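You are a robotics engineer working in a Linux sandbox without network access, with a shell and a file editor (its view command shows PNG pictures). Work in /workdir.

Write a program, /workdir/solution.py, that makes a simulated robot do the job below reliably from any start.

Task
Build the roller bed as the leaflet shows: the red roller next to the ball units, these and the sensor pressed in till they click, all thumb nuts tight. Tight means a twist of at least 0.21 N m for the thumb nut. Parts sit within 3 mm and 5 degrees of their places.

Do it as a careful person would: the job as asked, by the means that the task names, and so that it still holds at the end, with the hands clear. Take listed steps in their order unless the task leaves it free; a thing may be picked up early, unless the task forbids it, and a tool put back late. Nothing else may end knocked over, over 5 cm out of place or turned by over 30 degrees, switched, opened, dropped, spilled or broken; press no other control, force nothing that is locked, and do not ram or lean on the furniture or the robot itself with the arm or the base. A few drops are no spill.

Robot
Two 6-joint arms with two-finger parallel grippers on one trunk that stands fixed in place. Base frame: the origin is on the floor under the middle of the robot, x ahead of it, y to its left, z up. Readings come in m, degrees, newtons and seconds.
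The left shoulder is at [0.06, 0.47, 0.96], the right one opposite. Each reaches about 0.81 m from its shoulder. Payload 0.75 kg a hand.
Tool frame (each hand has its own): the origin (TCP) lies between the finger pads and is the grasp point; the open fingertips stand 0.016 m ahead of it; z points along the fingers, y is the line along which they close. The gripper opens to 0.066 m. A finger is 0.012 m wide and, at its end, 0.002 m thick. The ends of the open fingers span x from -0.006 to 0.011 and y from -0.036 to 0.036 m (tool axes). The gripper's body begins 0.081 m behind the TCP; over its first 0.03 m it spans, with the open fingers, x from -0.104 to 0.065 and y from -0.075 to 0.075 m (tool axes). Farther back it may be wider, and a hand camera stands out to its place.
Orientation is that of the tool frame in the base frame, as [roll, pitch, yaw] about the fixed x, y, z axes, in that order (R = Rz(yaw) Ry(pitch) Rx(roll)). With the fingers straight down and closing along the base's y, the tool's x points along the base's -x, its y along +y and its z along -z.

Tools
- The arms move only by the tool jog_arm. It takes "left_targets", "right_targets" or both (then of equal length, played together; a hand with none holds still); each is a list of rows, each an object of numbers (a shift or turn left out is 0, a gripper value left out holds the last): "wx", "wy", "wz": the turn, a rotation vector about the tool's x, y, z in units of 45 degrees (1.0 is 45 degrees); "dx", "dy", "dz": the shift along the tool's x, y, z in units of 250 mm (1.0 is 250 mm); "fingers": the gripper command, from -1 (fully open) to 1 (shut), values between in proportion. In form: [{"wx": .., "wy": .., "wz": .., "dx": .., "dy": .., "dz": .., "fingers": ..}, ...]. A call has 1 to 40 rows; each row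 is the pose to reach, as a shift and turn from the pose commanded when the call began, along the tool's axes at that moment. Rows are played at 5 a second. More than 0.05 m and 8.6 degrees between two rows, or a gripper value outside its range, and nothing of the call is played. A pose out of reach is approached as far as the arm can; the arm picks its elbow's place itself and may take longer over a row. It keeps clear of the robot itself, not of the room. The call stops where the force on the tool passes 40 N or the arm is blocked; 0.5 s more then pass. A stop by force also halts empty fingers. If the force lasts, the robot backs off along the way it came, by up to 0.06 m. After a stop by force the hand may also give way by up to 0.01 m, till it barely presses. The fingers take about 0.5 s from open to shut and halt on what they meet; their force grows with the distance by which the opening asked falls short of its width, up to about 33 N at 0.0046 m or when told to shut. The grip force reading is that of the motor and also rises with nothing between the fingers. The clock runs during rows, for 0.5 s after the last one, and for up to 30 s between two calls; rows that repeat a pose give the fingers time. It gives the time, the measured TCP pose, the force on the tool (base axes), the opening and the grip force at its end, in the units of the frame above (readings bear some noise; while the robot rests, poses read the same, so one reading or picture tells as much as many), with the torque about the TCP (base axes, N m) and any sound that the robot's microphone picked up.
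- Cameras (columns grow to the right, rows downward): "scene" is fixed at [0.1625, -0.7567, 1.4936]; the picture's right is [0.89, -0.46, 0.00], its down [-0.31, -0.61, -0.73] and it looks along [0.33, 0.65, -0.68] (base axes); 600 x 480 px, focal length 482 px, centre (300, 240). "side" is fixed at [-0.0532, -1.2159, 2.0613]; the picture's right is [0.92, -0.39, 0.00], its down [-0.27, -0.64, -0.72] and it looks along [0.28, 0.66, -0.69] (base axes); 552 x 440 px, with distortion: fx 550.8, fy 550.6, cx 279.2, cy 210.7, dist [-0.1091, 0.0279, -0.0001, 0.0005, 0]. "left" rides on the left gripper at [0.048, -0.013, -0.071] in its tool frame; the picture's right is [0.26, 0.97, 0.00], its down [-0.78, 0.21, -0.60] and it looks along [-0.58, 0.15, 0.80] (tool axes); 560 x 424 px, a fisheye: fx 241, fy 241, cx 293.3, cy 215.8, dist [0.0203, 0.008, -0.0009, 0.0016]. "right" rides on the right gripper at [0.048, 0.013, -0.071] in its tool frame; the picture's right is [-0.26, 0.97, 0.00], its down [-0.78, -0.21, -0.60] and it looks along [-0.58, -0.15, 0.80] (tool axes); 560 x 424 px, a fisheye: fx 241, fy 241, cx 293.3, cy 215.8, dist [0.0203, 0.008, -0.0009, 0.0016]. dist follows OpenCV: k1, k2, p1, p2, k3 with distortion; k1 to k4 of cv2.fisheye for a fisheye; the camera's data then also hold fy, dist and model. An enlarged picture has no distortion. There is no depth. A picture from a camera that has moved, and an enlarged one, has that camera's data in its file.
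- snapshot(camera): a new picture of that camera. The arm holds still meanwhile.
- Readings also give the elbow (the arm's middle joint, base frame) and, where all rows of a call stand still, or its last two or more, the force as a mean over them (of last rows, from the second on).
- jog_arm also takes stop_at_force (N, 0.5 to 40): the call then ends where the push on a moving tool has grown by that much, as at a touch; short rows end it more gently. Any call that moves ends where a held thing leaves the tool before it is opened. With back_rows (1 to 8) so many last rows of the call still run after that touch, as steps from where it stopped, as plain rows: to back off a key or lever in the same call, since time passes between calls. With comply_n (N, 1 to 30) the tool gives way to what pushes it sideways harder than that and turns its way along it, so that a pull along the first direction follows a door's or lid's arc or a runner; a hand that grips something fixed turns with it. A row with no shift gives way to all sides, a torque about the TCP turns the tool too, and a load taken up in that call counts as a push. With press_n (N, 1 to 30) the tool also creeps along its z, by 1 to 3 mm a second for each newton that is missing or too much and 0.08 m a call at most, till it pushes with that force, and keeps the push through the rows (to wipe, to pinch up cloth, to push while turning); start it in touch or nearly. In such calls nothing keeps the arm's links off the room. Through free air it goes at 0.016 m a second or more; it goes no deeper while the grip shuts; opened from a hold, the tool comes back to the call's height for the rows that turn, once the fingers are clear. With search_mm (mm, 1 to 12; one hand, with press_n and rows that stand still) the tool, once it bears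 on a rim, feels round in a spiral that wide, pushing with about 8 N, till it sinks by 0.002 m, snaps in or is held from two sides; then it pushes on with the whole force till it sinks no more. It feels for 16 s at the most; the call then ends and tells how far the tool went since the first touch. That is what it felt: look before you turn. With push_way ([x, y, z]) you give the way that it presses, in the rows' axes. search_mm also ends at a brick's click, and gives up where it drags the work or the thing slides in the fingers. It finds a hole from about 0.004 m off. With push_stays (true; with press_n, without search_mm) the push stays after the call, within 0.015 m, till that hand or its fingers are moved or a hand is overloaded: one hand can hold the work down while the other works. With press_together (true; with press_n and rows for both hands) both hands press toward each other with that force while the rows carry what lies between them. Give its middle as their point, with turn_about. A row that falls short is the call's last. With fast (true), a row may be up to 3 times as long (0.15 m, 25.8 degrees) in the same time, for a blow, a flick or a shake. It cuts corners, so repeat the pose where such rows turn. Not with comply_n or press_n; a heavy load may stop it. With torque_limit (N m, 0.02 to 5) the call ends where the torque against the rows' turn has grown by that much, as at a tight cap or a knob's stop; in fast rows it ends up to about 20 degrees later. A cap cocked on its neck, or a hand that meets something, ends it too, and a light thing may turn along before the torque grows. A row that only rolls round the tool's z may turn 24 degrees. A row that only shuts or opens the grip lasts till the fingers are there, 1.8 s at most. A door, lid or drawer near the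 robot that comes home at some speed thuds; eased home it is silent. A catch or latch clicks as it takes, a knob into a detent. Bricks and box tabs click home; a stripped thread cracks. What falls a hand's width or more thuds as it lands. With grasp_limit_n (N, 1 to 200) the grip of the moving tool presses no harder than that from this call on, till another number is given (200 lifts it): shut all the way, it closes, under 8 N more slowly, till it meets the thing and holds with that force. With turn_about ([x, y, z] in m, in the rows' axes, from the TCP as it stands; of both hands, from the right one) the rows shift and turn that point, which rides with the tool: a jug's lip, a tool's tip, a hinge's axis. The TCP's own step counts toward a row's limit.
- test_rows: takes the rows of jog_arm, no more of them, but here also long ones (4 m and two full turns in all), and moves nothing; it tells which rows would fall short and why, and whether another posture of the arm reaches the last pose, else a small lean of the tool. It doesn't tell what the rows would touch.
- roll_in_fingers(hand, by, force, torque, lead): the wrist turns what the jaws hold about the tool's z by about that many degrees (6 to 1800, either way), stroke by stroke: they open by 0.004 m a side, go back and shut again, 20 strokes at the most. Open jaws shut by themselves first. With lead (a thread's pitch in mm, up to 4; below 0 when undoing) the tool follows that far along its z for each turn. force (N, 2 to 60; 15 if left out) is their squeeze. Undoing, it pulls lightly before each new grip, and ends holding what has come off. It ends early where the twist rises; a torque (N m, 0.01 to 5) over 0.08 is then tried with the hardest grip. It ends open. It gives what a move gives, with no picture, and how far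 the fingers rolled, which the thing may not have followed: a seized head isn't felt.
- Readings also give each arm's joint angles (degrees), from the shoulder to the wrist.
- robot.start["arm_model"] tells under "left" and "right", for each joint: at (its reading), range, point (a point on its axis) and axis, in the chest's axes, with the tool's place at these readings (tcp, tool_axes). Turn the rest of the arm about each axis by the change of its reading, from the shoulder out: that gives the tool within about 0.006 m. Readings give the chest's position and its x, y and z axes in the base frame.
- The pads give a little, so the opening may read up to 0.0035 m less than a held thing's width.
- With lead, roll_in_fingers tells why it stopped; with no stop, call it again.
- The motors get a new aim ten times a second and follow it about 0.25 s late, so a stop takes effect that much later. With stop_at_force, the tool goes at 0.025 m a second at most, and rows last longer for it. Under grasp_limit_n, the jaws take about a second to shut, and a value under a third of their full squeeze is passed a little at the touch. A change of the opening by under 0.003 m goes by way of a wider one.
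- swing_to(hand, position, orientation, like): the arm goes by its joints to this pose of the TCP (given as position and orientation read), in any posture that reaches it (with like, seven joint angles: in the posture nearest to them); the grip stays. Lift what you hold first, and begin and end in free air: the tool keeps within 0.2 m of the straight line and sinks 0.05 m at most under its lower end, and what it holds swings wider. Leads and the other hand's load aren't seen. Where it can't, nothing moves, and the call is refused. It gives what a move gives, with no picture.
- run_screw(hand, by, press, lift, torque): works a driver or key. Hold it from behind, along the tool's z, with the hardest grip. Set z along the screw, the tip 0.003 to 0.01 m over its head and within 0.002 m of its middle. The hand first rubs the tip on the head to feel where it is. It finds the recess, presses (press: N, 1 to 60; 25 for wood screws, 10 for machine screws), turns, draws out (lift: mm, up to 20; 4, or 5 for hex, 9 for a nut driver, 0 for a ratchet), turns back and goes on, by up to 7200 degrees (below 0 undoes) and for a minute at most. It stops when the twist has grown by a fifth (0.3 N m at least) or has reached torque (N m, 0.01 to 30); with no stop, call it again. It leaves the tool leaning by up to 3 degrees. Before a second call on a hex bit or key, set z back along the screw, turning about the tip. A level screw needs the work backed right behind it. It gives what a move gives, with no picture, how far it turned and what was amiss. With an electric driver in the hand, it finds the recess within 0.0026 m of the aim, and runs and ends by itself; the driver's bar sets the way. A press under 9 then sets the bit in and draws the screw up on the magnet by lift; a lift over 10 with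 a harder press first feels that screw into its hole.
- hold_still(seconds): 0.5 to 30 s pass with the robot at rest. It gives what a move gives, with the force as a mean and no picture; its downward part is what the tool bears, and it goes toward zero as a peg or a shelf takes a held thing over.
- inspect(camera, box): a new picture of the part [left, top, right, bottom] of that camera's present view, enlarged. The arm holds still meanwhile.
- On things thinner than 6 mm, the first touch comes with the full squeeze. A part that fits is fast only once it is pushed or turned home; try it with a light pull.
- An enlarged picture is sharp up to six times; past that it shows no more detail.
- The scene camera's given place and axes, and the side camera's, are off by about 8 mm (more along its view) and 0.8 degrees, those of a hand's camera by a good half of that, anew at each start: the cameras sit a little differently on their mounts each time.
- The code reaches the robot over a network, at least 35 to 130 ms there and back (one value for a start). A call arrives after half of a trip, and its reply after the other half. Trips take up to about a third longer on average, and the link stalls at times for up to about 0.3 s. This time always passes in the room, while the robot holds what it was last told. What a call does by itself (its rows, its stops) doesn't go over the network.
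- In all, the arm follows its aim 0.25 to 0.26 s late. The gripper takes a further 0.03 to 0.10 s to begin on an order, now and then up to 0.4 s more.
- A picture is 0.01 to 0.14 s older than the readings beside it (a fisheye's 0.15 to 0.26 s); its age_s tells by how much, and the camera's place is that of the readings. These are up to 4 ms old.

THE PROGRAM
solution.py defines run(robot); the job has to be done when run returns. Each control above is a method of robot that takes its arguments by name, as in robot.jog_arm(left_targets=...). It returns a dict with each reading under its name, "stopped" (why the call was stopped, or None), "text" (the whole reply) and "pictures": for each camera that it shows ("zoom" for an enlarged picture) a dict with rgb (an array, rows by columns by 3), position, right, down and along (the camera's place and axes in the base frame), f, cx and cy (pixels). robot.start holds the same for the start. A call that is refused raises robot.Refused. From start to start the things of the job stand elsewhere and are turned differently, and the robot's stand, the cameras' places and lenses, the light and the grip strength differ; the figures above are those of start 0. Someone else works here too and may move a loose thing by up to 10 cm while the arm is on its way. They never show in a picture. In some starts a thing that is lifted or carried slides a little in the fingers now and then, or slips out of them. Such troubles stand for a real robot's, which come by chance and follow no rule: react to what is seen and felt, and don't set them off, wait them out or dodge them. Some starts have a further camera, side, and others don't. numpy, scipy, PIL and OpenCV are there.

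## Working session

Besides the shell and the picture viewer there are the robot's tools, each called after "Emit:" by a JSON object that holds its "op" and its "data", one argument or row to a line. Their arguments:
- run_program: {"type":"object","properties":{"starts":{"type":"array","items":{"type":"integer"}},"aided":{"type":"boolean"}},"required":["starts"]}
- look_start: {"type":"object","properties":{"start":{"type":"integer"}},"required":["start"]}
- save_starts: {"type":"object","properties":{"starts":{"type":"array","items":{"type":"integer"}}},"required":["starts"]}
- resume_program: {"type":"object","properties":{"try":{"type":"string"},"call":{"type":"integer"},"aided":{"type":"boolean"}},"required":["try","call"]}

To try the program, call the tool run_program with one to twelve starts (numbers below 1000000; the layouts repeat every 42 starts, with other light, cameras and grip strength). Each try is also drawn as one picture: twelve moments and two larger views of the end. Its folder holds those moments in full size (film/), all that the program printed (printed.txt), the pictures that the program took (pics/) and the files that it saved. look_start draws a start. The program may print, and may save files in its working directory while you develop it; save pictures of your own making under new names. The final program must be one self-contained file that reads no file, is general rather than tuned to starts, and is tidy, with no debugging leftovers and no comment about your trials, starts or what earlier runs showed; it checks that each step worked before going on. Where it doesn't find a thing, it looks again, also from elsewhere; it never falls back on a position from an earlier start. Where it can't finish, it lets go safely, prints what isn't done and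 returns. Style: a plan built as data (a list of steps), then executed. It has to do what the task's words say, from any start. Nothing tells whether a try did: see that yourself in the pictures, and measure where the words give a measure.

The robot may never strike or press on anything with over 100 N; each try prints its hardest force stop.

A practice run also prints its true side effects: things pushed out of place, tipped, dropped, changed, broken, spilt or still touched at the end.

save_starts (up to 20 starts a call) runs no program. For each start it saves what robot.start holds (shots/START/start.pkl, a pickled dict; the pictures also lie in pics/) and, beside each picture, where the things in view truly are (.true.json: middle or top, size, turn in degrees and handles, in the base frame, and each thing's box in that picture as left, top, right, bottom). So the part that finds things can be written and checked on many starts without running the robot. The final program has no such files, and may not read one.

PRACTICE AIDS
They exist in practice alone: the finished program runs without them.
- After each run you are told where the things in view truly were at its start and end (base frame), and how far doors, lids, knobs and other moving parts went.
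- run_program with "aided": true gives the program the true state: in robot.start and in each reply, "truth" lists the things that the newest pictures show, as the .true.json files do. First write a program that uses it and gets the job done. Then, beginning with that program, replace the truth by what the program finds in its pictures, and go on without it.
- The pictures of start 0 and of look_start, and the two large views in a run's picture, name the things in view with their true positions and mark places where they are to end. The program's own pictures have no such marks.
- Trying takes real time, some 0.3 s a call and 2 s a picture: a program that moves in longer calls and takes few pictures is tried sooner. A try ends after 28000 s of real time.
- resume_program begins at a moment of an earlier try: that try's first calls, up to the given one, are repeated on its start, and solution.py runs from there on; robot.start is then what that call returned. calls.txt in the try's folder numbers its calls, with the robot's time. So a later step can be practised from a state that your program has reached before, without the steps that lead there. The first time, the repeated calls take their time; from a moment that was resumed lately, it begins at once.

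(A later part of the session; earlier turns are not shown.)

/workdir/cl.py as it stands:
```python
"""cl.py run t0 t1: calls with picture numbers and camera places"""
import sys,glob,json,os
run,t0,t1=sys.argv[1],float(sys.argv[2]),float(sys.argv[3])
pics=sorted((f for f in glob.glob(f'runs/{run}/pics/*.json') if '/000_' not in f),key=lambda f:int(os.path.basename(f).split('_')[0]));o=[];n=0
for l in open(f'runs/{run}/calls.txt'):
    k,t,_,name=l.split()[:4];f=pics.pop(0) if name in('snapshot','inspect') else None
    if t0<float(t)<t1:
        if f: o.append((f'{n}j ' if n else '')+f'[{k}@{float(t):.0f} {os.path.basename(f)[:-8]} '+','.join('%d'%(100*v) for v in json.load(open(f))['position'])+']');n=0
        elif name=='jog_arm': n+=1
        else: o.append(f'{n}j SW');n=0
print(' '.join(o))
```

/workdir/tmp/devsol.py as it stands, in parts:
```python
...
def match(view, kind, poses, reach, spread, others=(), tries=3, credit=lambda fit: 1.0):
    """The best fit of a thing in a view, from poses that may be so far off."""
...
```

Emit:
{"op": "run_program", "data": {
  "starts": [77,153,52,111,69,35,28,22]
}}

```text
start 77: the program ran to its end; ended at 1100 s after 507 calls; force stops 0; side effects: none; picture: runs/037_start77/film.png
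truly, at the start (base frame, m): steel roller middle [0.523, 0.407, 0.756], turned 88.0 degrees; steel roller middle [0.429, 0.311, 0.761], turned -99.0 degrees; steel roller middle [0.413, 0.212, 0.761], turned -99.0 degrees; steel roller middle [0.424, 0.085, 0.762], turned 137.0 degrees; brake roller middle [0.343, 0.276, 0.76], turned 81.0 degrees; guide rail middle [0.22, -0.02, 0.747], turned -95.0 degrees; guide rail middle [0.289, 0.032, 0.747], turned -87.0 degrees; ball unit middle [0.522, -0.32, 0.755], turned 8.0 degrees; ball unit middle [0.395, -0.545, 0.752], turned 70.0 degrees; pallet sensor middle [0.42, -0.4, 0.758], turned -90.0 degrees; thumb nut middle [0.29, -0.302, 0.749], turned -105.0 degrees; thumb nut middle [0.363, -0.342, 0.764], turned 131.0 degrees; thumb nut middle [0.3, -0.415, 0.749], turned -158.0 degrees; thumb nut middle [0.292, -0.545, 0.749], turned 150.0 degrees; roller rest middle [0.421, 0.262, 0.745], turned -99.0 degrees; nut board middle [0.385, -0.4, 0.748], turned -90.0 degrees
truly, at the end (base frame, m): steel roller middle [0.424, -0.008, 0.778], turned 90.0 degrees; steel roller middle [0.424, -0.06, 0.778], turned 90.0 degrees; steel roller middle [0.424, -0.112, 0.778], turned 90.0 degrees; steel roller middle [0.426, 0.044, 0.778], turned -90.0 degrees; brake roller middle [0.424, -0.164, 0.778], turned 90.0 degrees; guide rail middle [0.498, -0.08, 0.792], turned -90.0 degrees; guide rail middle [0.353, -0.081, 0.792], turned -90.0 degrees; ball unit middle [0.461, -0.22, 0.779], turned -86.0 degrees; ball unit middle [0.389, -0.22, 0.779], turned -153.0 degrees; pallet sensor middle [0.425, -0.22, 0.777], turned -61.0 degrees; thumb nut middle [0.29, -0.302, 0.749], turned -105.0 degrees; thumb nut middle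 [0.385, -0.433, 0.764], turned 113.0 degrees; thumb nut middle [0.3, -0.415, 0.749], turned -158.0 degrees; thumb nut middle [0.292, -0.545, 0.749], turned 150.0 degrees; nut board middle [0.385, -0.4, 0.748], turned -90.0 degrees; roller rest middle [0.421, 0.262, 0.745], turned -99.0 degrees
press in the far ball unit: stopped in row 8 (right hand): the held thing left the tool; the commanded pose is now the measured one
The roller bed is built.

start 153: the program ran to its end; ended at 1127 s after 598 calls; force stops 0; side effects: none; picture: runs/037_start153/film.png
truly, at the start (base frame, m): steel roller middle [0.594, 0.463, 0.756], turned -149.0 degrees; steel roller middle [0.553, 0.299, 0.761], turned -86.0 degrees; steel roller middle [0.559, 0.199, 0.761], turned -86.0 degrees; steel roller middle [0.562, 0.149, 0.761], turned -86.0 degrees; brake roller middle [0.556, 0.249, 0.761], turned -86.0 degrees; guide rail middle [0.444, -0.076, 0.747], turned -90.0 degrees; guide rail middle [0.498, -0.058, 0.747], turned -88.0 degrees; ball unit middle [0.659, -0.311, 0.76], turned -76.0 degrees; ball unit middle [0.562, -0.562, 0.755], turned -21.0 degrees; pallet sensor middle [0.673, -0.369, 0.758], turned -76.0 degrees; thumb nut middle [0.53, -0.274, 0.754], turned 1.0 degrees; thumb nut middle [0.606, -0.42, 0.764], turned -161.0 degrees; thumb nut middle [0.469, -0.46, 0.749], turned 49.0 degrees; thumb nut middle [0.624, -0.487, 0.764], turned 23.0 degrees; roller rest middle [0.556, 0.249, 0.745], turned -86.0 degrees; nut board middle [0.639, -0.377, 0.748], turned -76.0 degrees
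truly, at the end (base frame, m): steel roller middle [0.626, 0.044, 0.778], turned -90.0 degrees; steel roller middle [0.626, -0.008, 0.778], turned -90.0 degrees; steel roller middle [0.624, -0.06, 0.778], turned -90.0 degrees; steel roller middle [0.624, -0.112, 0.778], turned -90.0 degrees; brake roller middle [0.625, -0.164, 0.778], turned -90.0 degrees; guide rail middle [0.697, -0.08, 0.792], turned -90.0 degrees; guide rail middle [0.553, -0.079, 0.792], turned -90.0 degrees; ball unit middle [0.661, -0.22, 0.779], turned -69.0 degrees; ball unit middle [0.589, -0.22, 0.779], turned 9.0 degrees; pallet sensor middle [0.625, -0.22, 0.777], turned -61.0 degrees; thumb nut middle [0.53, -0.274, 0.754], turned 1.0 degrees; thumb nut middle [0.606, -0.42, 0.764], turned -161.0 degrees; thumb nut middle [0.469, -0.46, 0.749], turned 49.0 degrees; thumb nut middle [0.624, -0.487, 0.764], turned 23.0 degrees
The roller bed is built.

start 52: the program ran to its end; ended at 1136 s after 590 calls; force stops 0; side effects: none; picture: runs/037_start52/film.png
truly, at the start (base frame, m): steel roller middle [0.572, 0.468, 0.756], turned -95.0 degrees; steel roller middle [0.526, 0.278, 0.761], turned -85.0 degrees; steel roller middle [0.534, 0.179, 0.761], turned -85.0 degrees; steel roller middle [0.538, 0.129, 0.761], turned -85.0 degrees; brake roller middle [0.53, 0.229, 0.761], turned -85.0 degrees; guide rail middle [0.381, -0.086, 0.747], turned -90.0 degrees; guide rail middle [0.429, -0.062, 0.747], turned -90.0 degrees; ball unit middle [0.607, -0.287, 0.752], turned -10.0 degrees; ball unit middle [0.643, -0.488, 0.76], turned -75.0 degrees; pallet sensor middle [0.627, -0.43, 0.758], turned -75.0 degrees; thumb nut middle [0.393, -0.304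, 0.749], turned 171.0 degrees; thumb nut middle [0.589, -0.386, 0.764], turned 114.0 degrees; thumb nut middle [0.504, -0.468, 0.749], turned 179.0 degrees; thumb nut middle [0.405, -0.451, 0.749], turned 111.0 degrees; roller rest middle [0.53, 0.229, 0.745], turned -85.0 degrees
truly, at the end (base frame, m): steel roller middle [0.576, 0.044, 0.778], turned -90.0 degrees; steel roller middle [0.575, -0.008, 0.778], turned -90.0 degrees; steel roller middle [0.576, -0.06, 0.778], turned -90.0 degrees; steel roller middle [0.576, -0.112, 0.778], turned -90.0 degrees; brake roller middle [0.575, -0.164, 0.778], turned -90.0 degrees; guide rail middle [0.647, -0.08, 0.792], turned -90.0 degrees; guide rail middle [0.503, -0.08, 0.792], turned -90.0 degrees; ball unit middle [0.611, -0.22, 0.779], turned 164.0 degrees; ball unit middle [0.539, -0.22, 0.779], turned -53.0 degrees; pallet sensor middle [0.575, -0.22, 0.777], turned -53.0 degrees; thumb nut middle [0.393, -0.304, 0.749], turned 171.0 degrees; thumb nut middle [0.589, -0.386, 0.764], turned 114.0 degrees; thumb nut middle [0.504, -0.468, 0.749], turned 179.0 degrees; thumb nut middle [0.405, -0.451, 0.749], turned 111.0 degrees; nut board middle [0.594, -0.439, 0.748], turned -75.0 degrees
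put on the near guide rail: stopped in row 4 (right hand): the held thing left the tool; the commanded pose is now the measured one
The roller bed is built.

start 111: the program ran to its end; ended at 1038 s after 550 calls; force stops 0; side effects: none; picture: runs/037_start111/film.png
truly, at the start (base frame, m): steel roller middle [0.594, 0.463, 0.756], turned -149.0 degrees; steel roller middle [0.553, 0.299, 0.761], turned -86.0 degrees; steel roller middle [0.559, 0.199, 0.761], turned -86.0 degrees; steel roller middle [0.562, 0.149, 0.761], turned -86.0 degrees; brake roller middle [0.556, 0.249, 0.761], turned -86.0 degrees; guide rail middle [0.444, -0.076, 0.747], turned -90.0 degrees; guide rail middle [0.498, -0.058, 0.747], turned -88.0 degrees; ball unit middle [0.659, -0.311, 0.76], turned -76.0 degrees; ball unit middle [0.562, -0.562, 0.755], turned -21.0 degrees; pallet sensor middle [0.673, -0.369, 0.758], turned -76.0 degrees; thumb nut middle [0.53, -0.274, 0.754], turned 1.0 degrees; thumb nut middle [0.606, -0.42, 0.764], turned -161.0 degrees; thumb nut middle [0.469, -0.46, 0.749], turned 49.0 degrees; thumb nut middle [0.624, -0.487, 0.764], turned 23.0 degrees; roller rest middle [0.556, 0.249, 0.745], turned -86.0 degrees
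truly, at the end (base frame, m): steel roller middle [0.626, 0.044, 0.778], turned -90.0 degrees; steel roller middle [0.624, -0.008, 0.778], turned -90.0 degrees; steel roller middle [0.625, -0.06, 0.778], turned -90.0 degrees; steel roller middle [0.625, -0.112, 0.778], turned -90.0 degrees; brake roller middle [0.625, -0.164, 0.778], turned -90.0 degrees; guide rail middle [0.697, -0.08, 0.792], turned -90.0 degrees; guide rail middle [0.553, -0.081, 0.792], turned -90.0 degrees; ball unit middle [0.661, -0.22, 0.779], turned -69.0 degrees; ball unit middle [0.589, -0.22, 0.779], turned 9.0 degrees; pallet sensor middle [0.625, -0.22, 0.777], turned -61.0 degrees; thumb nut middle [0.53, -0.274, 0.754], turned 1.0 degrees; thumb nut middle [0.606, -0.42, 0.764], turned -161.0 degrees; thumb nut middle [0.469, -0.46, 0.749], turned 49.0 degrees; thumb nut middle [0.624, -0.487, 0.764], turned 23.0 degrees
The roller bed is built.

start 69: the program ran to its end; ended at 1034 s after 540 calls; force stops 0; side effects: none; picture: runs/037_start69/film.png
truly, at the start (base frame, m): steel roller middle [0.594, 0.463, 0.756], turned -149.0 degrees; steel roller middle [0.553, 0.299, 0.761], turned -86.0 degrees; steel roller middle [0.559, 0.199, 0.761], turned -86.0 degrees; steel roller middle [0.562, 0.149, 0.761], turned -86.0 degrees; brake roller middle [0.556, 0.249, 0.761], turned -86.0 degrees; guide rail middle [0.444, -0.076, 0.747], turned -90.0 degrees; guide rail middle [0.498, -0.058, 0.747], turned -88.0 degrees; ball unit middle [0.659, -0.31, 0.76], turned -76.0 degrees; ball unit middle [0.562, -0.562, 0.755], turned -21.0 degrees; pallet sensor middle [0.673, -0.369, 0.758], turned -76.0 degrees; thumb nut middle [0.53, -0.274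, 0.754], turned 1.0 degrees; thumb nut middle [0.606, -0.42, 0.764], turned -161.0 degrees; thumb nut middle [0.469, -0.46, 0.749], turned 49.0 degrees; thumb nut middle [0.625, -0.486, 0.764], turned 23.0 degrees
truly, at the end (base frame, m): steel roller middle [0.625, 0.044, 0.778], turned 90.0 degrees; steel roller middle [0.625, -0.008, 0.778], turned -90.0 degrees; steel roller middle [0.625, -0.059, 0.778], turned -90.0 degrees; steel roller middle [0.625, -0.112, 0.778], turned -90.0 degrees; brake roller middle [0.625, -0.164, 0.778], turned -90.0 degrees; guide rail middle [0.697, -0.08, 0.792], turned -90.0 degrees; guide rail middle [0.553, -0.08, 0.792], turned -90.0 degrees; ball unit middle [0.661, -0.22, 0.779], turned -69.0 degrees; ball unit middle [0.589, -0.22, 0.779], turned 9.0 degrees; pallet sensor middle [0.625, -0.22, 0.777], turned -58.0 degrees; thumb nut middle [0.53, -0.274, 0.754], turned 1.0 degrees; thumb nut middle [0.606, -0.42, 0.764], turned -161.0 degrees; thumb nut middle [0.469, -0.46, 0.749], turned 49.0 degrees; thumb nut middle [0.625, -0.486, 0.764], turned 23.0 degrees
lay in steel roller 4: the steel roller is not under the hand
The roller bed is built.

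start 35: the program ran to its end; ended at 932 s after 461 calls; force stops 0; side effects: none; picture: runs/037_start35/film.png
truly, at the start (base frame, m): steel roller middle [0.523, 0.407, 0.756], turned 88.0 degrees; steel roller middle [0.429, 0.311, 0.761], turned -99.0 degrees; steel roller middle [0.413, 0.212, 0.761], turned -99.0 degrees; steel roller middle [0.424, 0.085, 0.762], turned 137.0 degrees; brake roller middle [0.343, 0.276, 0.76], turned 81.0 degrees; guide rail middle [0.22, -0.02, 0.747], turned -95.0 degrees; guide rail middle [0.289, 0.032, 0.747], turned -87.0 degrees; ball unit middle [0.522, -0.32, 0.755], turned 8.0 degrees; ball unit middle [0.395, -0.545, 0.752], turned 70.0 degrees; pallet sensor middle [0.42, -0.4, 0.758], turned -90.0 degrees; thumb nut middle [0.29, -0.302, 0.749], turned -105.0 degrees; thumb nut middle [0.363, -0.342, 0.764], turned 131.0 degrees; thumb nut middle [0.3, -0.415, 0.749], turned -158.0 degrees; thumb nut middle [0.292, -0.545, 0.749], turned 150.0 degrees; roller rest middle [0.421, 0.262, 0.745], turned -99.0 degrees; nut board middle [0.385, -0.4, 0.748], turned -90.0 degrees
truly, at the end (base frame, m): steel roller middle [0.426, -0.008, 0.778], turned 90.0 degrees; steel roller middle [0.425, -0.06, 0.778], turned 90.0 degrees; steel roller middle [0.426, -0.112, 0.778], turned 90.0 degrees; steel roller middle [0.424, 0.044, 0.778], turned 90.0 degrees; brake roller middle [0.424, -0.164, 0.778], turned 90.0 degrees; guide rail middle [0.497, -0.08, 0.792], turned -90.0 degrees; guide rail middle [0.353, -0.08, 0.792], turned -90.0 degrees; ball unit middle [0.461, -0.22, 0.779], turned 7.0 degrees; ball unit middle [0.389, -0.22, 0.779], turned -147.0 degrees; pallet sensor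 middle [0.425, -0.22, 0.777], turned -60.0 degrees; thumb nut middle [0.29, -0.302, 0.749], turned -105.0 degrees; thumb nut middle [0.363, -0.342, 0.764], turned 131.0 degrees; thumb nut middle [0.3, -0.415, 0.749], turned -158.0 degrees; thumb nut middle [0.292, -0.545, 0.749], turned 150.0 degrees; nut board middle [0.385, -0.4, 0.748], turned -90.0 degrees; roller rest middle [0.421, 0.262, 0.745], turned -99.0 degrees
The roller bed is built.

start 28: the program ran to its end; ended at 904 s after 466 calls; force stops 0; side effects: none; picture: runs/037_start28/film.png
truly, at the start (base frame, m): steel roller middle [0.481, 0.457, 0.759], turned 52.0 degrees; steel roller middle [0.517, 0.36, 0.761], turned -88.0 degrees; steel roller middle [0.521, 0.26, 0.761], turned -88.0 degrees; steel roller middle [0.447, 0.159, 0.756], turned -83.0 degrees; brake roller middle [0.519, 0.31, 0.761], turned -88.0 degrees; guide rail middle [0.377, -0.042, 0.747], turned -89.0 degrees; guide rail middle [0.418, -0.034, 0.747], turned -89.0 degrees; ball unit middle [0.577, -0.284, 0.76], turned -96.0 degrees; ball unit middle [0.663, -0.492, 0.755], turned -174.0 degrees; pallet sensor middle [0.571, -0.344, 0.758], turned -96.0 degrees; thumb nut middle [0.52, -0.297, 0.764], turned -22.0 degrees; thumb nut middle [0.404, -0.358, 0.749], turned 86.0 degrees; thumb nut middle [0.52, -0.366, 0.764], turned -95.0 degrees; thumb nut middle [0.409, -0.406, 0.749], turned 39.0 degrees; roller rest middle [0.519, 0.31, 0.745], turned -88.0 degrees
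truly, at the end (base frame, m): steel roller middle [0.575, 0.094, 0.778], turned -90.0 degrees; steel roller middle [0.575, 0.042, 0.778], turned 90.0 degrees; steel roller middle [0.576, -0.01, 0.778], turned 90.0 degrees; steel roller middle [0.576, -0.062, 0.778], turned 90.0 degrees; brake roller middle [0.575, -0.114, 0.778], turned -90.0 degrees; guide rail middle [0.648, -0.03, 0.792], turned -90.0 degrees; guide rail middle [0.503, -0.03, 0.792], turned -90.0 degrees; ball unit middle [0.611, -0.17, 0.779], turned -89.0 degrees; ball unit middle [0.539, -0.17, 0.779], turned -151.0 degrees; pallet sensor middle [0.575, -0.17, 0.777], turned -80.0 degrees; thumb nut middle [0.52, -0.297, 0.764], turned -22.0 degrees; thumb nut middle [0.404, -0.358, 0.749], turned 86.0 degrees; thumb nut middle [0.52, -0.366, 0.764], turned -95.0 degrees; thumb nut middle [0.409, -0.406, 0.749], turned 39.0 degrees; nut board middle [0.536, -0.341, 0.748], turned -96.0 degrees; roller rest middle [0.519, 0.31, 0.745], turned -88.0 degrees
The roller bed is built.

start 22: the program ran to its end; ended at 841 s after 443 calls; force stops 0; side effects: none; picture: runs/037_start22/film.png
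truly, at the start (base frame, m): steel roller middle [0.39, 0.386, 0.756], turned 111.0 degrees; steel roller middle [0.463, 0.286, 0.761], turned -82.0 degrees; steel roller middle [0.477, 0.187, 0.761], turned -82.0 degrees; steel roller middle [0.51, 0.082, 0.762], turned -156.0 degrees; brake roller middle [0.47, 0.237, 0.761], turned -82.0 degrees; guide rail middle [0.317, -0.064, 0.747], turned -93.0 degrees; guide rail middle [0.372, -0.109, 0.747], turned -88.0 degrees; ball unit middle [0.638, -0.266, 0.755], turned 168.0 degrees; ball unit middle [0.679, -0.437, 0.755], turned -77.0 degrees; pallet sensor middle [0.52, -0.4, 0.758], turned -90.0 degrees; thumb nut middle [0.449, -0.276, 0.749], turned 163.0 degrees; thumb nut middle [0.38, -0.356, 0.749], turned 71.0 degrees; thumb nut middle [0.375, -0.465, 0.749], turned -103.0 degrees; thumb nut middle [0.396, -0.513, 0.749], turned 96.0 degrees; nut board middle [0.485, -0.4, 0.748], turned -90.0 degrees; roller rest middle [0.47, 0.237, 0.745], turned -82.0 degrees
truly, at the end (base frame, m): steel roller middle [0.524, -0.008, 0.778], turned -90.0 degrees; steel roller middle [0.526, -0.06, 0.778], turned 90.0 degrees; steel roller middle [0.525, -0.112, 0.778], turned -90.0 degrees; steel roller middle [0.526, 0.044, 0.778], turned -90.0 degrees; brake roller middle [0.525, -0.164, 0.778], turned -90.0 degrees; guide rail middle [0.598, -0.08, 0.792], turned -90.0 degrees; guide rail middle [0.453, -0.08, 0.792], turned -90.0 degrees; ball unit middle [0.561, -0.22, 0.779], turned -161.0 degrees; ball unit middle [0.489, -0.22, 0.779], turned -56.0 degrees; pallet sensor middle [0.525, -0.22, 0.777], turned -67.0 degrees; thumb nut middle [0.449, -0.276, 0.749], turned 163.0 degrees; thumb nut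 middle [0.38, -0.356, 0.749], turned 71.0 degrees; thumb nut middle [0.375, -0.465, 0.749], turned -103.0 degrees; thumb nut middle [0.396, -0.513, 0.749], turned 96.0 degrees; nut board middle [0.485, -0.4, 0.748], turned -90.0 degrees; roller rest middle [0.47, 0.237, 0.745], turned -82.0 degrees
The roller bed is built.
```

```bash
cd /workdir && cp tmp/final036.py solution.py; cat runs/037_*/log.txt | grep TEXT | sed -E 's/^\[[0-9 ]*\] //; s/[0-9.-]+/N/g' | cut -c1-260 | sort | uniq -c | sort -rn | head -30; grep -A1 "ANCHOR" runs/037_*/log.txt | cut -c1-200 | head -70
```

```text
runs/037_start111/log.txt:[28 57 3] ANCHOR in travel left [-0.11  1.14 -5.05  0.22 -0.15  0.04]
runs/037_start111/log.txt-[29 57 4] sight left doubt 5.6 score 0.72 n 789 [0.]
--
runs/037_start111/log.txt:[64 124 7] ANCHOR in travel right [ 0.21 -1.    6.99  0.17 -0.7   0.04]
runs/037_start111/log.txt-[66 126 7] arrived right [ 0.51  0.5   1.91  0.21 -0.02 -0.05] [0. 0. 0.]
--
runs/037_start111/log.txt:[123 243 60] ANCHOR in travel right [-0.29 -1.29 -5.52  0.    0.27 -0.05]
runs/037_start111/log.txt-[125 244 60] sight right doubt 1.5 score 0.86 n 136 [2.]
--
runs/037_start111/log.txt:[236 461 93] ANCHOR in settle right [-1.14 -1.16 -4.29] [ 0.35  0.39 -0.34] [-3.5 -5.9  1.4]
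runs/037_start111/log.txt-[237 462 93] after [-0.92 -1.36 -4.06] [ 1.1  3.6 -0.7]
--
runs/037_start111/log.txt:[250 480 93] ANCHOR in settle right [-0.48 -1.03 -3.8 ] [ 0.21  0.54 -0.44] [-7.9 -6.9 -1.8]
runs/037_start111/log.txt-[251 480 93] after [-0.56 -0.72 -5.36] [-6.9 -5.5 -2.1]
--
runs/037_start111/log.txt:[454 884 134] ANCHOR in travel right [-1.2   0.77  6.47  0.37 -0.42 -0.06]
runs/037_start111/log.txt-[455 884 134] study guide rail 1.00 1.00 1.00 [ 0.73  0.12 -1.02] [-0. -0.  1.]
--
runs/037_start153/log.txt:[42 88 6] ANCHOR in travel left [ 0.77  0.09 -6.23  0.35  0.01  0.02]
runs/037_start153/log.txt-[43 88 6] sight left doubt 1.9 score 0.73 n 568 [2.]
--
runs/037_start153/log.txt:[162 306 68] ANCHOR in travel right [-0.34 -2.95 -4.03 -0.2   0.05 -0.24]
runs/037_start153/log.txt-[164 308 69] sight right doubt 1.5 score 0.70 n 535 [4.]
--
runs/037_start153/log.txt:[218 410 82] ANCHOR in settle right [-1.96  0.09 -3.06] [0.38 0.31 0.26] [ 6.   5.  -2.3]
runs/037_start153/log.txt-[219 411 82] after [-1.6   0.43 -2.84] [-1.2 -1.9 -3.4]
--
runs/037_start153/log.txt:[275 516 95] ANCHOR in settle right [-0.51 -0.64 -3.47] [ 0.84 -0.35 -0.7 ] [-8.7 -6.6 -2.2]
runs/037_start153/log.txt-[276 517 95] after [-0.58 -0.91 -3.58] [ 7.6  6.3 -2.3]
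--
runs/037_start153/log.txt:[330 626 110] ANCHOR in settle right [-1.32 -0.84 -3.32] [0.45 0.87 0.85] [-1.6 -1.9 -1.6]
runs/037_start153/log.txt-[331 627 110] after [-1.1  -0.5  -3.26] [-3.1 -2.6 -2.7]
--
runs/037_start153/log.txt:[400 767 121] ANCHOR in travel left [-0.12  2.06 -5.06 -0.1   0.19  0.13]
runs/037_start153/log.txt-[402 769 121] sight left doubt 1.6 score 0.73 n 304 [4.]
--
runs/037_start153/log.txt:[480 934 145] ANCHOR in settle left [ 0.82 -0.77  3.23] [0.62 0.71 0.27] [-3.4  0.9 -1.2]
runs/037_start153/log.txt-[481 934 145] after [ 0.59 -0.87  3.04] [ 1.4 -1.  -0.5]
--
runs/037_start22/log.txt:[28 57 3] ANCHOR in travel left [ 0.47 -1.13  5.75 -0.46 -0.41 -0.01]
runs/037_start22/log.txt-[29 57 3] sight left doubt 6.3 score 0.74 n 744 [0.]
--
runs/037_start22/log.txt:[78 144 7] ANCHOR in travel right [-0.86  0.09 -0.27  0.07  0.07  0.18]
runs/037_start22/log.txt-[80 147 7] arrived right [-0.41  0.75  0.08  0.1   0.17 -0.17] [0. 0. 0.]
--
runs/037_start22/log.txt:[87 195 57] ANCHOR in travel left [ 1.97 -2.06 10.34 -0.71 -0.86  0.14]
runs/037_start22/log.txt-[88 195 57] close left steel roller 0.61 n 183 [-1.55  1.72 -0.31  0.42  0.2  -0.23]
--
runs/037_start22/log.txt:[143 291 70] ANCHOR in settle right [-2.5  -1.07 -3.22] [ 0.1   0.2  -0.35] [ 2.2  0.6 -1.1]
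runs/037_start22/log.txt-[144 292 70] after [-1.86 -0.9  -3.12] [ 1.1  1.  -1.2]
--
runs/037_start22/log.txt:[259 530 114] ANCHOR in travel right [-1.2  -0.03 -5.67 -0.13  0.11  0.16]
runs/037_start22/log.txt-[261 532 114] sight right doubt 1.5 score 0.91 n 129 [21.]
--
runs/037_start28/log.txt:[179 365 84] ANCHOR in travel left [-0.56 -0.03 -1.43  0.21  0.07 -0.12]
runs/037_start28/log.txt-[180 365 84] study red roller 0.82 0.98 1.00 [ 0.86 -0.33 -1.16] [1. 0. 0.]
--
runs/037_start28/log.txt:[388 767 120] ANCHOR in settle left [ 0.31  2.44 -2.48] [ 1.36  1.89 -0.36] [ 5.6 -2.2 -0.4]
runs/037_start28/log.txt-[389 768 120] after [ 0.2   2.22 -2.5 ] [ 7.1 -1.3 -0.9]
runs/037_start28/log.txt:[389 768 120] ANCHOR in settle right [0.01 2.69 1.48] [-1.8   2.17  0.41] [12.8  2.4 -1. ]
runs/037_start28/log.txt-[390 769 120] after [0.09 2.76 1.39] [-6.1 -1.9 -1.4]
--
runs/037_start35/log.txt:[252 554 125] ANCHOR in travel left [ 0.83  1.2  -4.69  0.15  0.09 -0.05]
runs/037_start35/log.txt-[254 556 126] sight left doubt 1.6 score 0.74 n 204 [7.]
--
runs/037_start35/log.txt:[416 860 162] ANCHOR in travel right [-1.35  0.06 -2.7   0.3   0.09 -0.27]
runs/037_start35/log.txt-[417 865 162] arrived left [ 0.89 -0.17  2.3  -0.03  0.08  0.04] [-0.21  0.    0.02]
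--
runs/037_start52/log.txt:[244 512 107] ANCHOR in travel right [ 0.75  0.24 -6.83 -0.39  0.24 -0.1 ]
runs/037_start52/log.txt-[245 512 107] study steel roller 0.63 1.00 1.00 [ 0.73  0.44 -0.12] [ 1.   -0.02  0.  ]
```

```bash
cd /workdir && grep -A1 "ANCHOR" runs/037_start{52,69,77}/log.txt | grep -v "^--" | cut -c1-170 | head -60; python3 - <<'EOF'
import glob,re,numpy as np
np.set_printoptions(precision=2,suppress=True,linewidth=200)
for f in sorted(glob.glob('runs/037_*/log.txt')):
    R=[]
    for l in open(f):
        m=re.match(r'\[(\d+) .*arrived (\w+) \[(.*?)\] \[(.*?)\]',l)
        if m: R.append([int(m[1]),m[2]=='left',*map(float,m[3].split()),*map(float,m[4].split())])
    R=np.array(R);e=R[:,2:5]+R[:,8:11]
    print(f[9:17],*[np.sqrt((e[(R[:,0]>=a)&(R[:,0]<a+100)]**2).mean(0)) for a in range(0,500,100)],np.abs(e).max(0))
EOF
```

```text
runs/037_start52/log.txt:[244 512 107] ANCHOR in travel right [ 0.75  0.24 -6.83 -0.39  0.24 -0.1 ]
runs/037_start52/log.txt-[245 512 107] study steel roller 0.63 1.00 1.00 [ 0.73  0.44 -0.12] [ 1.   -0.02  0.  ]
runs/037_start52/log.txt:[248 518 108] ANCHOR in travel right [ 1.43  2.64  7.73  0.74 -0.51 -0.01]
runs/037_start52/log.txt-[249 518 108] close right steel roller 0.55 n 190 [ 0.02  0.   -0.42 -0.   -0.01  0.07]
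runs/037_start52/log.txt:[277 567 109] ANCHOR in travel left [ 0.04  2.27 -4.5   0.18  0.16  0.04]
runs/037_start52/log.txt-[278 567 110] study steel roller 0.46 1.00 1.00 [ 1.1   2.02 -0.92] [1.   0.08 0.01]
runs/037_start52/log.txt:[348 715 130] ANCHOR in settle left [ 0.42 -0.41  3.21] [ 0.72  0.14 -1.3 ] [-5.1  4.3 -2.4]
runs/037_start52/log.txt-[349 716 130] after [ 0.56 -0.44  3.12] [ 1.2 -0.6 -2.4]
runs/037_start52/log.txt:[445 894 147] ANCHOR in settle left [-2.37 -2.01 -2.35] [-2.19 -2.13 -1.55] [10.5 -5.8 -1.1]
runs/037_start52/log.txt-[446 895 147] after [-2.59 -3.05 -2.1 ] [-4.9  2.7 -2.1]
runs/037_start52/log.txt:[446 895 147] ANCHOR in settle right [-0.72 -2.71 -3.2 ] [ 1.44 -2.44 -0.74] [ 2.3  0.4 -1. ]
runs/037_start52/log.txt-[447 896 147] after [-0.42 -3.71 -3.21] [ 2.6  0.  -1.4]
runs/037_start52/log.txt:[514 1009 150] ANCHOR in travel right [-0.46  0.73  2.27  0.21 -0.15  0.07]
runs/037_start52/log.txt-[515 1009 150] study guide rail 0.95 1.00 1.00 [ 9.09 -2.37 -3.8 ] [-0.01  0.    1.  ]
runs/037_start52/log.txt:[529 1033 152] ANCHOR in settle left [ 0.58 -0.82  4.9 ] [-0.57 -0.86 -1.91] [-0.5 -0.4 -2.3]
runs/037_start52/log.txt-[530 1034 152] after [ 0.52 -0.78  4.78] [ 2.6 -1.1 -0.6]
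runs/037_start69/log.txt:[323 633 117] ANCHOR in settle left [1.47 0.08 3.  ] [ 1.27  0.31 -0.06] [-2.3  2.  -3.3]
runs/037_start69/log.txt-[324 634 117] after [1.21 0.51 3.08] [ 8.3 -6.  -3.3]
runs/037_start77/log.txt:[240 575 150] ANCHOR in travel left [ 1.1  -0.15 -0.97 -0.23  0.15  0.18]
runs/037_start77/log.txt-[241 575 150] in hand left red roller 0.97 n 98 [ 0.09 -0.    0.16  0.    0.22  0.06]
runs/037_start77/log.txt:[326 746 161] ANCHOR in settle left [-0.88  0.88 -2.89] [ 0.12 -0.36  0.31] [-1.6  0.4 -3.2]
runs/037_start77/log.txt-[327 747 161] after [-0.98  1.02 -3.02] [ 5.5 -7.1 -3.2]
runs/037_start77/log.txt:[468 1036 201] ANCHOR in travel left [-0.23  2.04  3.56 -0.42 -0.16  0.24]
runs/037_start77/log.txt-[469 1036 202] study guide rail 1.00 1.00 1.00 [ 1.33 -0.08  1.11] [-0.04  0.    1.  ]
start111 [0.88 1.03 2.02] [0.93 1.   1.92] [0.93 0.96 1.47] [0.99 0.67 1.36] [1.02 0.82 2.24] [2.67 3.04 7.42]
start153 [0.76 0.8  1.76] [0.84 1.41 2.27] [0.78 1.15 1.57] [1.1  1.23 1.41] [0.58 0.88 1.86] [2.09 3.6  5.58]
start22/ [0.93 0.86 2.27] [0.9  0.79 1.5 ] [0.89 0.72 2.31] [0.82 1.09 1.29] [0.38 0.96 0.84] [ 2.73  2.3  10.72]
start28/ [0.75 1.02 0.81] [0.77 1.21 2.17] [0.92 1.02 0.82] [0.71 1.07 1.23] [0.84 0.7  0.75] [2.31 2.59 5.37]
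start35/ [0.57 0.71 0.66] [0.72 0.57 0.72] [0.79 0.87 1.44] [0.54 0.68 0.71] [0.93 1.04 2.06] [1.77 2.13 4.84]
start52/ [0.94 1.08 1.24] [1.33 0.74 1.51] [1.36 1.31 2.89] [1.15 1.14 1.39] [1.6  1.03 1.13] [3.67 3.44 8.19]
start69/ [0.74 0.79 1.19] [0.78 1.13 1.2 ] [1.16 0.8  1.26] [1.02 0.67 0.78] [0.75 0.54 0.99] [2.79 2.18 3.48]
start77/ [0.96 0.79 1.  ] [0.65 0.67 0.43] [1.73 0.89 1.25] [0.98 0.75 1.03] [1.07 1.08 2.4 ] [5.08 2.15 7.36]
```

```bash
cd /workdir && python3 cl.py 036_start77 700 1050; echo; grep -n swing runs/036_start77/calls.txt | head -20;  grep -n swing runs/036_start52/calls.txt | head; cat runs/036_start52/printed.txt; ls runs/036_start77/pics | sed -n 400,404p; cat runs/036_start77/pics/$(ls runs/036_start77/pics | grep json | sed -n 150p)
```

```text
2j [342@704 385_l 40,4,89] [343@704 386_z 40,4,89] 13j [357@728 401_l 32,15,99] [358@728 402_z 32,15,99] 2j [361@737 405_z 17,-11,110] [362@737 406_ri 17,-11,110] 2j [365@763 410_z 22,16,87] 8j [374@783 419_z 19,-12,110] [375@784 420_ri 19,-12,110] 2j [378@793 423_z 23,17,86] [379@793 424_z 24,-21,86] 10j [390@812 436_z 19,-12,110] [391@813 437_ri 19,-12,110] 1j [393@816 439_ri 31,-26,98] [394@816 440_z 31,-26,98] 1j [396@818 442_ri 31,-22,98] [397@819 443_z 31,-22,98] 1j [399@821 445_ri 32,-18,98] [400@821 446_z 32,-18,98] 1j [402@823 448_ri 33,-13,98] [403@823 449_z 33,-13,98] 1j [405@825 451_ri 33,-8,98] [406@826 452_z 33,-8,98] 2j [409@836 455_z 22,11,111] [410@836 456_l 22,11,111] 2j [413@845 460_z 26,23,86] [414@845 461_z 29,-15,86] 13j [428@866 475_z 26,24,86] [429@867 476_z 29,-15,87] 3j [433@876 480_l 48,13,91] [434@876 481_z 48,13,91] [435@876 482_ri 49,-26,90] [436@877 483_z 49,-26,91] 26j [463@926 511_ri 34,-22,107] [464@926 512_z 34,-22,107] 1j [466@929 514_ri 49,-28,107] [467@930 515_z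 49,-28,107] 1j [469@933 517_z 19,-12,110] [470@934 518_ri 19,-12,110] 2j [473@943 522_z 23,16,87] [474@943 523_z 23,-22,86] 13j [488@961 537_z 22,15,87] [489@962 538_z 23,-22,87] 3j [493@969 542_l 33,11,91] [494@969 543_z 33,11,91] [495@969 544_ri 34,-27,91] [496@969 545_z 34,-27,91] 17j [514@996 564_l 33,11,91] [515@997 565_z 33,11,91] [516@997 566_ri 34,-27,91] [517@997 567_z 34,-27,91] 19j [537@1034 587_l 33,11,91] [538@1034 588_z 33,11,91] [539@1034 589_ri 34,-26,90] [540@1035 590_z 34,-26,90]

1:1 2.1 s swing_to
2:2 4.2 s swing_to
820:820 1506.1 s swing_to
1006:1006 1835.5 s swing_to
1150:1150 2111.8 s swing_to
1156:1156 2120.5 s swing_to
1163:1163 2130.2 s swing_to
1303:1303 2411.2 s swing_to
1309:1309 2420.9 s swing_to
1316:1316 2431.9 s swing_to
1444:1444 2716.3 s swing_to
1450:1450 2727.2 s swing_to
1457:1457 2735.8 s swing_to
1584:1584 3019.7 s swing_to
1590:1590 3030.1 s swing_to
1602:1602 3054.3 s swing_to
1:1 2.1 s swing_to
2:2 4.4 s swing_to
342:342 688.0 s swing_to
1258:1258 2010.0 s swing_to
1267:1267 2021.1 s swing_to
1277:1277 2033.7 s swing_to
1334:1334 2129.8 s swing_to
1463:1463 2372.0 s swing_to
1487:1487 2421.4 s swing_to
1494:1494 2429.2 s swing_to
lay in steel roller 3: stopped in row 5 (left hand): the held thing left the tool; the commanded pose is now the measured one
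tighten the far right thumb nut: the right arm did not get to where it was sent
The roller bed is built.
260_zoom.png
261_right.json
261_right.png
263_zoom.json
263_zoom.png
{"position": [0.2844, 0.1587, 0.9708], "right": [0.5593, 0.8061, -0.1936], "down": [0.6012, -0.2335, 0.7643], "along": [0.5708, -0.5439, -0.6152], "f": 241.0, "cx": 293.3, "cy": 215.8, "fy": 241.0, "dist": [0.0203, 0.008, -0.0009, 0.0016], "model": "fisheye", "age_s": 0.207}
```

```bash
cd /workdir && awk '/STEP put on the far/,0' runs/037_start52/log.txt | grep -v "arrived\|sight\|rail grip" | cut -c1-190 | head -100
```

```text
[389 783 132] STEP put on the far guide rail
[392 793 133] study guide rail 0.89 1.00 1.00 [0.44 0.42 0.25] [-0.03  0.    1.  ]
[393 793 137] stopovers [22.37 10.93  6.48  4.8   3.94] [ 0.   14.36 13.44 13.89 17.51] -0.01
[396 813 144] close left guide rail 0.98 n 124 [-2.   -1.18 -1.88 -0.08  2.89  0.18]
[397 813 144] close right guide rail 0.99 n 135 [-1.14 -0.96  0.45 -0.09 -0.77  0.1 ]
[404 825 144] at grip [ 1.18 -0.41  0.56] [0.12 0.4  0.33]
[405 826 144] shut [19.2, 19.2]
[408 830 144] in hand left guide rail 0.99 n 109 [ 0.08 -0.16  1.24 -0.1  -1.81  0.51]
[409 830 144] in hand right guide rail 0.98 n 129 [-0.66  0.32  0.16  0.24 -0.37  0.24]
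[417 853 145] study guide rail 1.00 1.00 1.00 [-0.73  0.82 -2.64] [-0.01  0.    1.  ]
[418 853 145] stopovers [9.82] [0.] 0.07200000000000001
[421 864 146] close left guide rail 0.97 n 164 [ 0.4  -1.43 -0.23  0.33 -0.61  0.32]
[422 864 146] close right guide rail 0.99 n 140 [-0.53 -1.43  0.25  0.1  -0.08  0.27]
[429 875 146] at grip [-0.47  0.27 -0.61] [-0.19  0.49  0.95]
[430 877 146] shut [23.599999999999998, 20.0]
[433 881 146] in hand left guide rail 0.96 n 214 [-0.41  0.81  2.17 -0.51 -0.53 -1.07]
[434 881 146] in hand right guide rail 0.91 n 77 [ 8.35  0.92  0.59  0.29  0.09 -3.1 ]
[439 887 146] in hand left guide rail 0.97 n 194 [ 0.42  0.02 -2.51  0.89 -0.31  0.15]
[441 887 147] in hand right guide rail 0.91 n 76 [-2.64  0.73 -0.24  0.04  0.34  0.98]
[445 894 147] ANCHOR in settle left [-2.37 -2.01 -2.35] [-2.19 -2.13 -1.55] [10.5 -5.8 -1.1]
[446 895 147] after [-2.59 -3.05 -2.1 ] [-4.9  2.7 -2.1]
[446 895 147] ANCHOR in settle right [-0.72 -2.71 -3.2 ] [ 1.44 -2.44 -0.74] [ 2.3  0.4 -1. ]
[447 896 147] after [-0.42 -3.71 -3.21] [ 2.6  0.  -1.4]
[457 911 147] hover [-0.69 -0.38 -0.33] [1.12 0.82 0.86] []
[458 913 147] lowered [  0.34   0.48 -20.07] [  0.11   0.37 -15.07] [ 1.8 -1.2 -2. ] [ 1.6  0.6 -1.6]
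[461 917 147] hover [-0.4  -0.66 -0.1 ] [-0.75 -0.59 -1.47] []
[462 920 147] lowered [ 0.37  0.55 -6.86] [-0.04  0.86 -5.86] [10.7 -8.1 -1.9] [-6.8 -1.2 -1.9]
[463 922 147] down [-0.83  0.62 -5.96] [-0.51  0.93 -0.85] [-0.1  1.1  4.7] [-10.   -2.9  -1.1]
[469 935 147] seated? guide rail 0.90 [0.48 0.15 1.  ] 0.7
[469 935 147] STEP put on the near guide rail
[471 938 148] study guide rail 0.95 1.00 1.00 [ 0.63 -0.04 -1.33] [-0.13 -0.01  0.99]
[472 938 148] stopovers [3.32] [0.] -0.07200000000000001
[475 948 148] close left guide rail 0.99 n 159 [-1.09 -0.09 -2.92 -0.41  6.57 -0.15]
[476 948 149] close right guide rail 0.83 n 131 [-1.88 -0.62  3.32 -0.67 -0.21 -0.12]
[483 959 149] at grip [ 0.1   0.59 -0.14] [-0.65 -0.38  0.22]
[484 961 149] shut [20.0, 19.2]
[487 964 149] in hand left guide rail 0.87 n 105 [-0.32  0.46  1.95 -0.26 -0.28  0.08]
[488 964 149] in hand right guide rail 0.85 n 124 [ 0.4   0.61 -2.1   0.4  -0.16  0.13]
[493 971 149] in hand left guide rail 0.71 n 99 [-1.24 -0.09  0.21 -0.17 -0.24 -0.47]
[493 971 149] wider 0.74 [-0.97 -0.12 -0.32  0.01 -0.18 -0.38] 
[495 971 150] in hand right guide rail 0.89 n 124 [ 0.57  0.43 -2.24  0.32 -0.49  0.1 ]
[506 988 150] STOPPED jog_arm stopped in row 4 (right hand): the held thing left the tool; the commanded pose is now the measured one
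[506 988 150] TROUBLE stopped in row 4 (right hand): the held thing left the tool; the commanded pose is now the measured one
[514 1009 150] ANCHOR in travel right [-0.46  0.73  2.27  0.21 -0.15  0.07]
[515 1009 150] study guide rail 0.95 1.00 1.00 [ 9.09 -2.37 -3.8 ] [-0.01  0.    1.  ]
[516 1009 150] STEP put on the near guide rail
[518 1011 151] study guide rail 0.94 1.00 1.00 [-0.13 -0.39  1.12] [-0.    0.01  1.  ]
[519 1011 151] stopovers [3.45] [0.] -0.07200000000000001
[522 1022 152] close left guide rail 0.89 n 212 [ 0.48 -1.27 -0.47  0.03 -0.    0.28]
[523 1022 152] close right guide rail 0.99 n 135 [-0.54 -1.24  1.12  0.13 -0.27  0.16]
[529 1033 152] ANCHOR in settle left [ 0.58 -0.82  4.9 ] [-0.57 -0.86 -1.91] [-0.5 -0.4 -2.3]
[530 1034 152] after [ 0.52 -0.78  4.78] [ 2.6 -1.1 -0.6]
[531 1035 152] at grip [ 0.99 -1.38  0.57] [0.14 0.29 0.98]
[532 1036 152] shut [19.2, 19.2]
[535 1040 152] in hand left guide rail 0.89 n 78 [-0.82  0.05  0.26 -0.02 -0.11  0.11]
[536 1040 152] in hand right guide rail 0.87 n 147 [-0.47  0.14 -0.82 -0.05 -0.37  0.01]
[541 1046 153] in hand left guide rail 0.82 n 79 [ 0.14  0.3  -2.49  0.95 -0.08  0.07]
[543 1046 153] in hand right guide rail 0.81 n 136 [-0.18 -0.96  0.58 -0.72  0.32 -0.24]
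[557 1068 153] hover [-0.17 -0.94 -0.03] [-0.47 -0.23 -0.62] []
[558 1070 153] lowered [ -1.33  -0.91 -26.34] [ -3.04  -0.21 -29.22] [-7.4  5.5  0.5] [-4.6 -4.3 10.6]
[559 1072 153] pushed [ -1.31  -0.71 -25.71] [ -3.4   -0.05 -29.05] [-0.6  1.9  2.5] [-4.  -2.8 12.9]
[562 1074 153] in hand left guide rail 0.75 n 86 [ 1.82  0.12  0.58 -0.19 -0.3   0.65]
[564 1074 153] in hand right guide rail 0.87 n 148 [-1.55  0.8  -0.36  0.54 -0.42  1.01]
[568 1081 154] hover [-0.18 -0.   -1.08] [-0.09  0.15 -0.27] []
[570 1091 154] rubbed [  0.78   0.69 -22.5 ] [  1.06   0.83 -23.12] [ 5.3 -3.9 -1.9] [ 1.2  1.  -1.7]
[571 1092 154] lowered [ -0.9    0.63 -20.74] [ -0.67   0.38 -17.77] [ 5.9 -3.2 -0.5] [ 5.   3.1 -0.3]
[574 1097 154] hover [-0.61  0.03 -0.05] [-0.72  0.1  -1.18] []
[575 1099 154] lowered [-1.13 -0.63 -7.66] [ -0.98  -0.54 -14.97] [-0.7  1.6 -1.1] [-7.9 -5.3  9. ]
[576 1101 154] pushed [ 0.08 -0.81 -5.47] [ -1.    -0.79 -14.59] [-2.1  0.6 -0.4] [-3.4 -1.7 11.6]
[579 1106 154] hover [ 0.17 -0.74 -0.84] []
[581 1115 154] rubbed [ 0.08 -0.81 -5.47] [ 0.86  0.55 -9.02] [-2.1  0.6 -0.4] [ 1.9  0.5 -2.3]
[582 1117 154] lowered [ 0.01 -0.48 -5.31] [-0.72 -0.6  -6.88] [ 1.4 -1.2 -2.1] [2.6 1.1 0.6]
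[583 1118 154] down [-0.19 -0.2  -0.52] [ 0.38 -0.21 -0.73] [-4.4  3.1 -1.2] [5.5 2.3 2. ]
[589 1131 154] seated? guide rail 0.95 [-0.21 -1.27  1.98] 1.0
```

```bash
cd /workdir && for s in 153 111 69; do echo == $s; awk '/STEP put on the far/,/STEP put on the near/' runs/037_start$s/log.txt | grep -v "arrived\|sight" | tac | awk '/stopovers/{exit}1' | tac | cut -c1-170 | head -34; done
```

```text
== 153
[471 908 144] rail grip left {'x': 156, 'l': 25, 'f': 0, 's': 0, 'c': 43, 'h': 0} 41.5
[471 908 145] rail grip right {'x': 156, 'l': 5, 'f': 0, 's': 0, 'c': 30, 'h': 0} 6.2
[474 925 145] close left guide rail 1.00 n 176 [-0.61  0.26 -1.51  0.07 -0.13  0.05]
[475 925 145] close right guide rail 0.98 n 147 [-0.32 -0.58 -0.05  0.31 -0.4   0.22]
[480 934 145] ANCHOR in settle left [ 0.82 -0.77  3.23] [0.62 0.71 0.27] [-3.4  0.9 -1.2]
[481 934 145] after [ 0.59 -0.87  3.04] [ 1.4 -1.  -0.5]
[482 936 145] at grip [ 0.13  0.77 -0.86] [ 0.52 -0.14  0.74]
[483 937 145] shut [23.3, 23.5]
[486 941 146] in hand left guide rail 0.88 n 174 [ 0.16 -0.81  1.52  0.02 -0.08 -0.02]
[487 941 146] in hand right guide rail 0.91 n 109 [-0.75  0.37  1.29  0.91 -0.28  0.52]
[492 946 146] in hand left guide rail 0.87 n 172 [-0.54  0.16 -1.75  0.64  0.52 -0.18]
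[494 946 146] in hand right guide rail 0.86 n 107 [-0.75  0.    1.2   0.44 -0.07  0.27]
[499 955 146] hover [ 0.12 -0.31  0.21] [ 0.2  -0.22  0.64] []
[500 957 146] lowered [ -0.56   0.89 -23.95] [ -0.37   0.69 -19.76] [-11.8   5.5  -0.1] [-7.3 -3.  -1. ]
[501 959 146] pushed [  0.79   0.89 -15.15] [  0.77   0.68 -14.8 ] [ 4.7 -3.4 -0.7] [-1.9 -1.6 -3.6]
[504 963 146] hover [ 0.04  0.71 -0.9 ] [ 0.36  0.72 -0.09] []
[505 965 146] lowered [ -1.31   1.12 -14.54] [ -1.29   0.97 -14.07] [-2.5  1.2  6.1] [-10.5  -3.9  -0.3]
[506 967 146] pushed [ -1.51   1.12 -14.38] [ -1.69   0.8  -13.91] [ 8.  -4.3  5.8] [-5.1 -2.   7.8]
[509 971 146] hover [ 0.12 -0.12 -1.85] [ 0.49 -0.27 -0.74] []
[511 981 146] rubbed [ 0.79  0.56 -8.74] [ 0.4   0.3  -8.92] [ 4.2 -2.1 -1. ] [ 2.8  0.5 -3.3]
[512 982 146] lowered [-0.38  0.7  -9.26] [-0.81  0.35 -8.15] [-10.5   5.7  -0.7] [ 2.4  1.5 -0.2]
[513 984 146] down [-0.87  0.87 -7.33] [-1.25  0.76 -3.34] [-7.7  4.5  4.8] [0.9 0.1 4.9]
[519 997 147] seated? guide rail 0.94 [-0.23 -1.36  1.83] 0.9
[519 997 147] STEP put on the near guide rail
== 111
[456 884 141] rail grip left {'x': 156, 'l': 25, 'f': 0, 's': 0, 'c': 43, 'h': 0} 41.5
[456 884 142] rail grip right {'x': 156, 'l': 10, 'f': 0, 's': 0, 'c': 30, 'h': 0} 6.4
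[459 902 142] close left guide rail 0.99 n 181 [ 0.19  0.   -0.38 -0.18 -0.53 -0.24]
[460 902 142] close right guide rail 0.98 n 149 [ 0.14  0.12 -0.67  0.12 -0.26 -0.04]
[466 912 142] at grip [0.53 0.42 0.25] [1.34 0.58 1.3 ]
[467 913 142] shut [23.4, 23.4]
[470 916 142] in hand left guide rail 0.92 n 188 [ 0.55 -0.22 -1.17  0.47 -0.33  0.  ]
[471 916 142] in hand right guide rail 0.95 n 188 [-0.86  0.08  1.    1.2  -0.35  0.26]
[476 922 143] in hand left guide rail 0.89 n 193 [-1.23 -0.29  1.05 -0.42  0.19 -0.52]
[478 922 143] in hand right guide rail 0.95 n 186 [ 0.15  0.04 -2.53 -0.86  0.07  0.03]
[486 934 143] hover [0.59 0.03 1.08] [ 0.34 -0.24  0.7 ] []
[487 936 143] lowered [  0.17   0.27 -17.01] [ -0.22  -0.76 -18.63] [17.  -9.7 -3.9] [-1.2  1.  -1.8]
[490 940 143] hover [-0.18  0.08 -2.79] [-1.41 -0.73 -1.21] []
[491 942 143] lowered [ -0.76   1.3  -11.73] [-0.08  0.55 -7.65] [ 7.7 -3.2 -1.4] [-3.2 -0.5 -1.8]
[492 944 143] pushed [ 0.22  0.58 -7.68] [ 0.38 -0.21 -4.48] [ 6.1 -3.  -1. ] [-1.1 -0.2 -2.7]
[493 946 143] down [-1.46  0.64 -7.08] [-1.35  0.04 -3.59] [ 5.4 -2.8  2.1] [6.6 2.1 3.9]
[499 959 143] seated? guide rail 0.97 [-0.57 -1.68  2.31] 0.9
[499 959 143] STEP put on the near guide rail
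== 69
[440 863 145] rail grip left {'x': 156, 'l': 30, 'f': 0, 's': 0, 'c': 43, 'h': 0} 41.5
[440 863 146] rail grip right {'x': 156, 'l': 5, 'f': 0, 's': 0, 'c': 30, 'h': 0} 6.2
[443 880 146] close left guide rail 0.98 n 212 [ 1.01 -0.42 -0.85 -0.14 -0.29  0.16]
[444 880 146] close right guide rail 0.97 n 141 [ 0.39 -0.37 -0.29  0.22 -0.5   0.21]
[451 892 146] at grip [ 0.23  0.84 -0.41] [ 0.33  0.26 -0.18]
[452 893 146] shut [23.4, 23.4]
[455 896 146] in hand left guide rail 0.91 n 139 [ 0.36  0.33  0.56 -0.03  0.24  0.06]
[456 896 146] in hand right guide rail 0.93 n 156 [-0.51  0.36  1.69  0.75 -0.42  0.4 ]
[461 902 147] in hand left guide rail 0.85 n 135 [-0.29  0.02 -0.11  0.04  0.53 -0.08]
[463 902 147] in hand right guide rail 0.94 n 157 [ 0.54  0.06 -0.75 -0.24 -0.13 -0.15]
[466 906 147] hover [-0.12  0.35 -0.48] [ 0.2   0.22 -1.18] []
[467 909 147] lowered [ -0.45   0.18 -20.07] [  0.22   0.13 -19.24] [ 7.1 -4.3 -2.2] [-4.  -1.4 -0.5]
[470 913 147] hover [-0.16  0.35 -1.03] [ 0.25  0.8  -0.19] []
[471 915 147] lowered [-0.82  0.55 -8.22] [-0.07  0.34 -7.26] [ 4.3 -2.6 -1.7] [-2.6 -0.8 -0.9]
[472 917 147] down [-1.23  0.82 -7.4 ] [-1.21  0.59 -3.74] [-11.8   6.1   5.6] [-11.3  -5.2   0. ]
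[478 930 147] seated? guide rail 0.91 [-0.3  -2.59  4.29] 0.1
[481 932 148] seated? guide rail 0.91 [ 0.91 -2.47  4.59] 1.1
[484 938 148] seated? guide rail 0.95 [0.09 0.05 0.01] 0.5
[484 938 148] STEP put on the near guide rail
```

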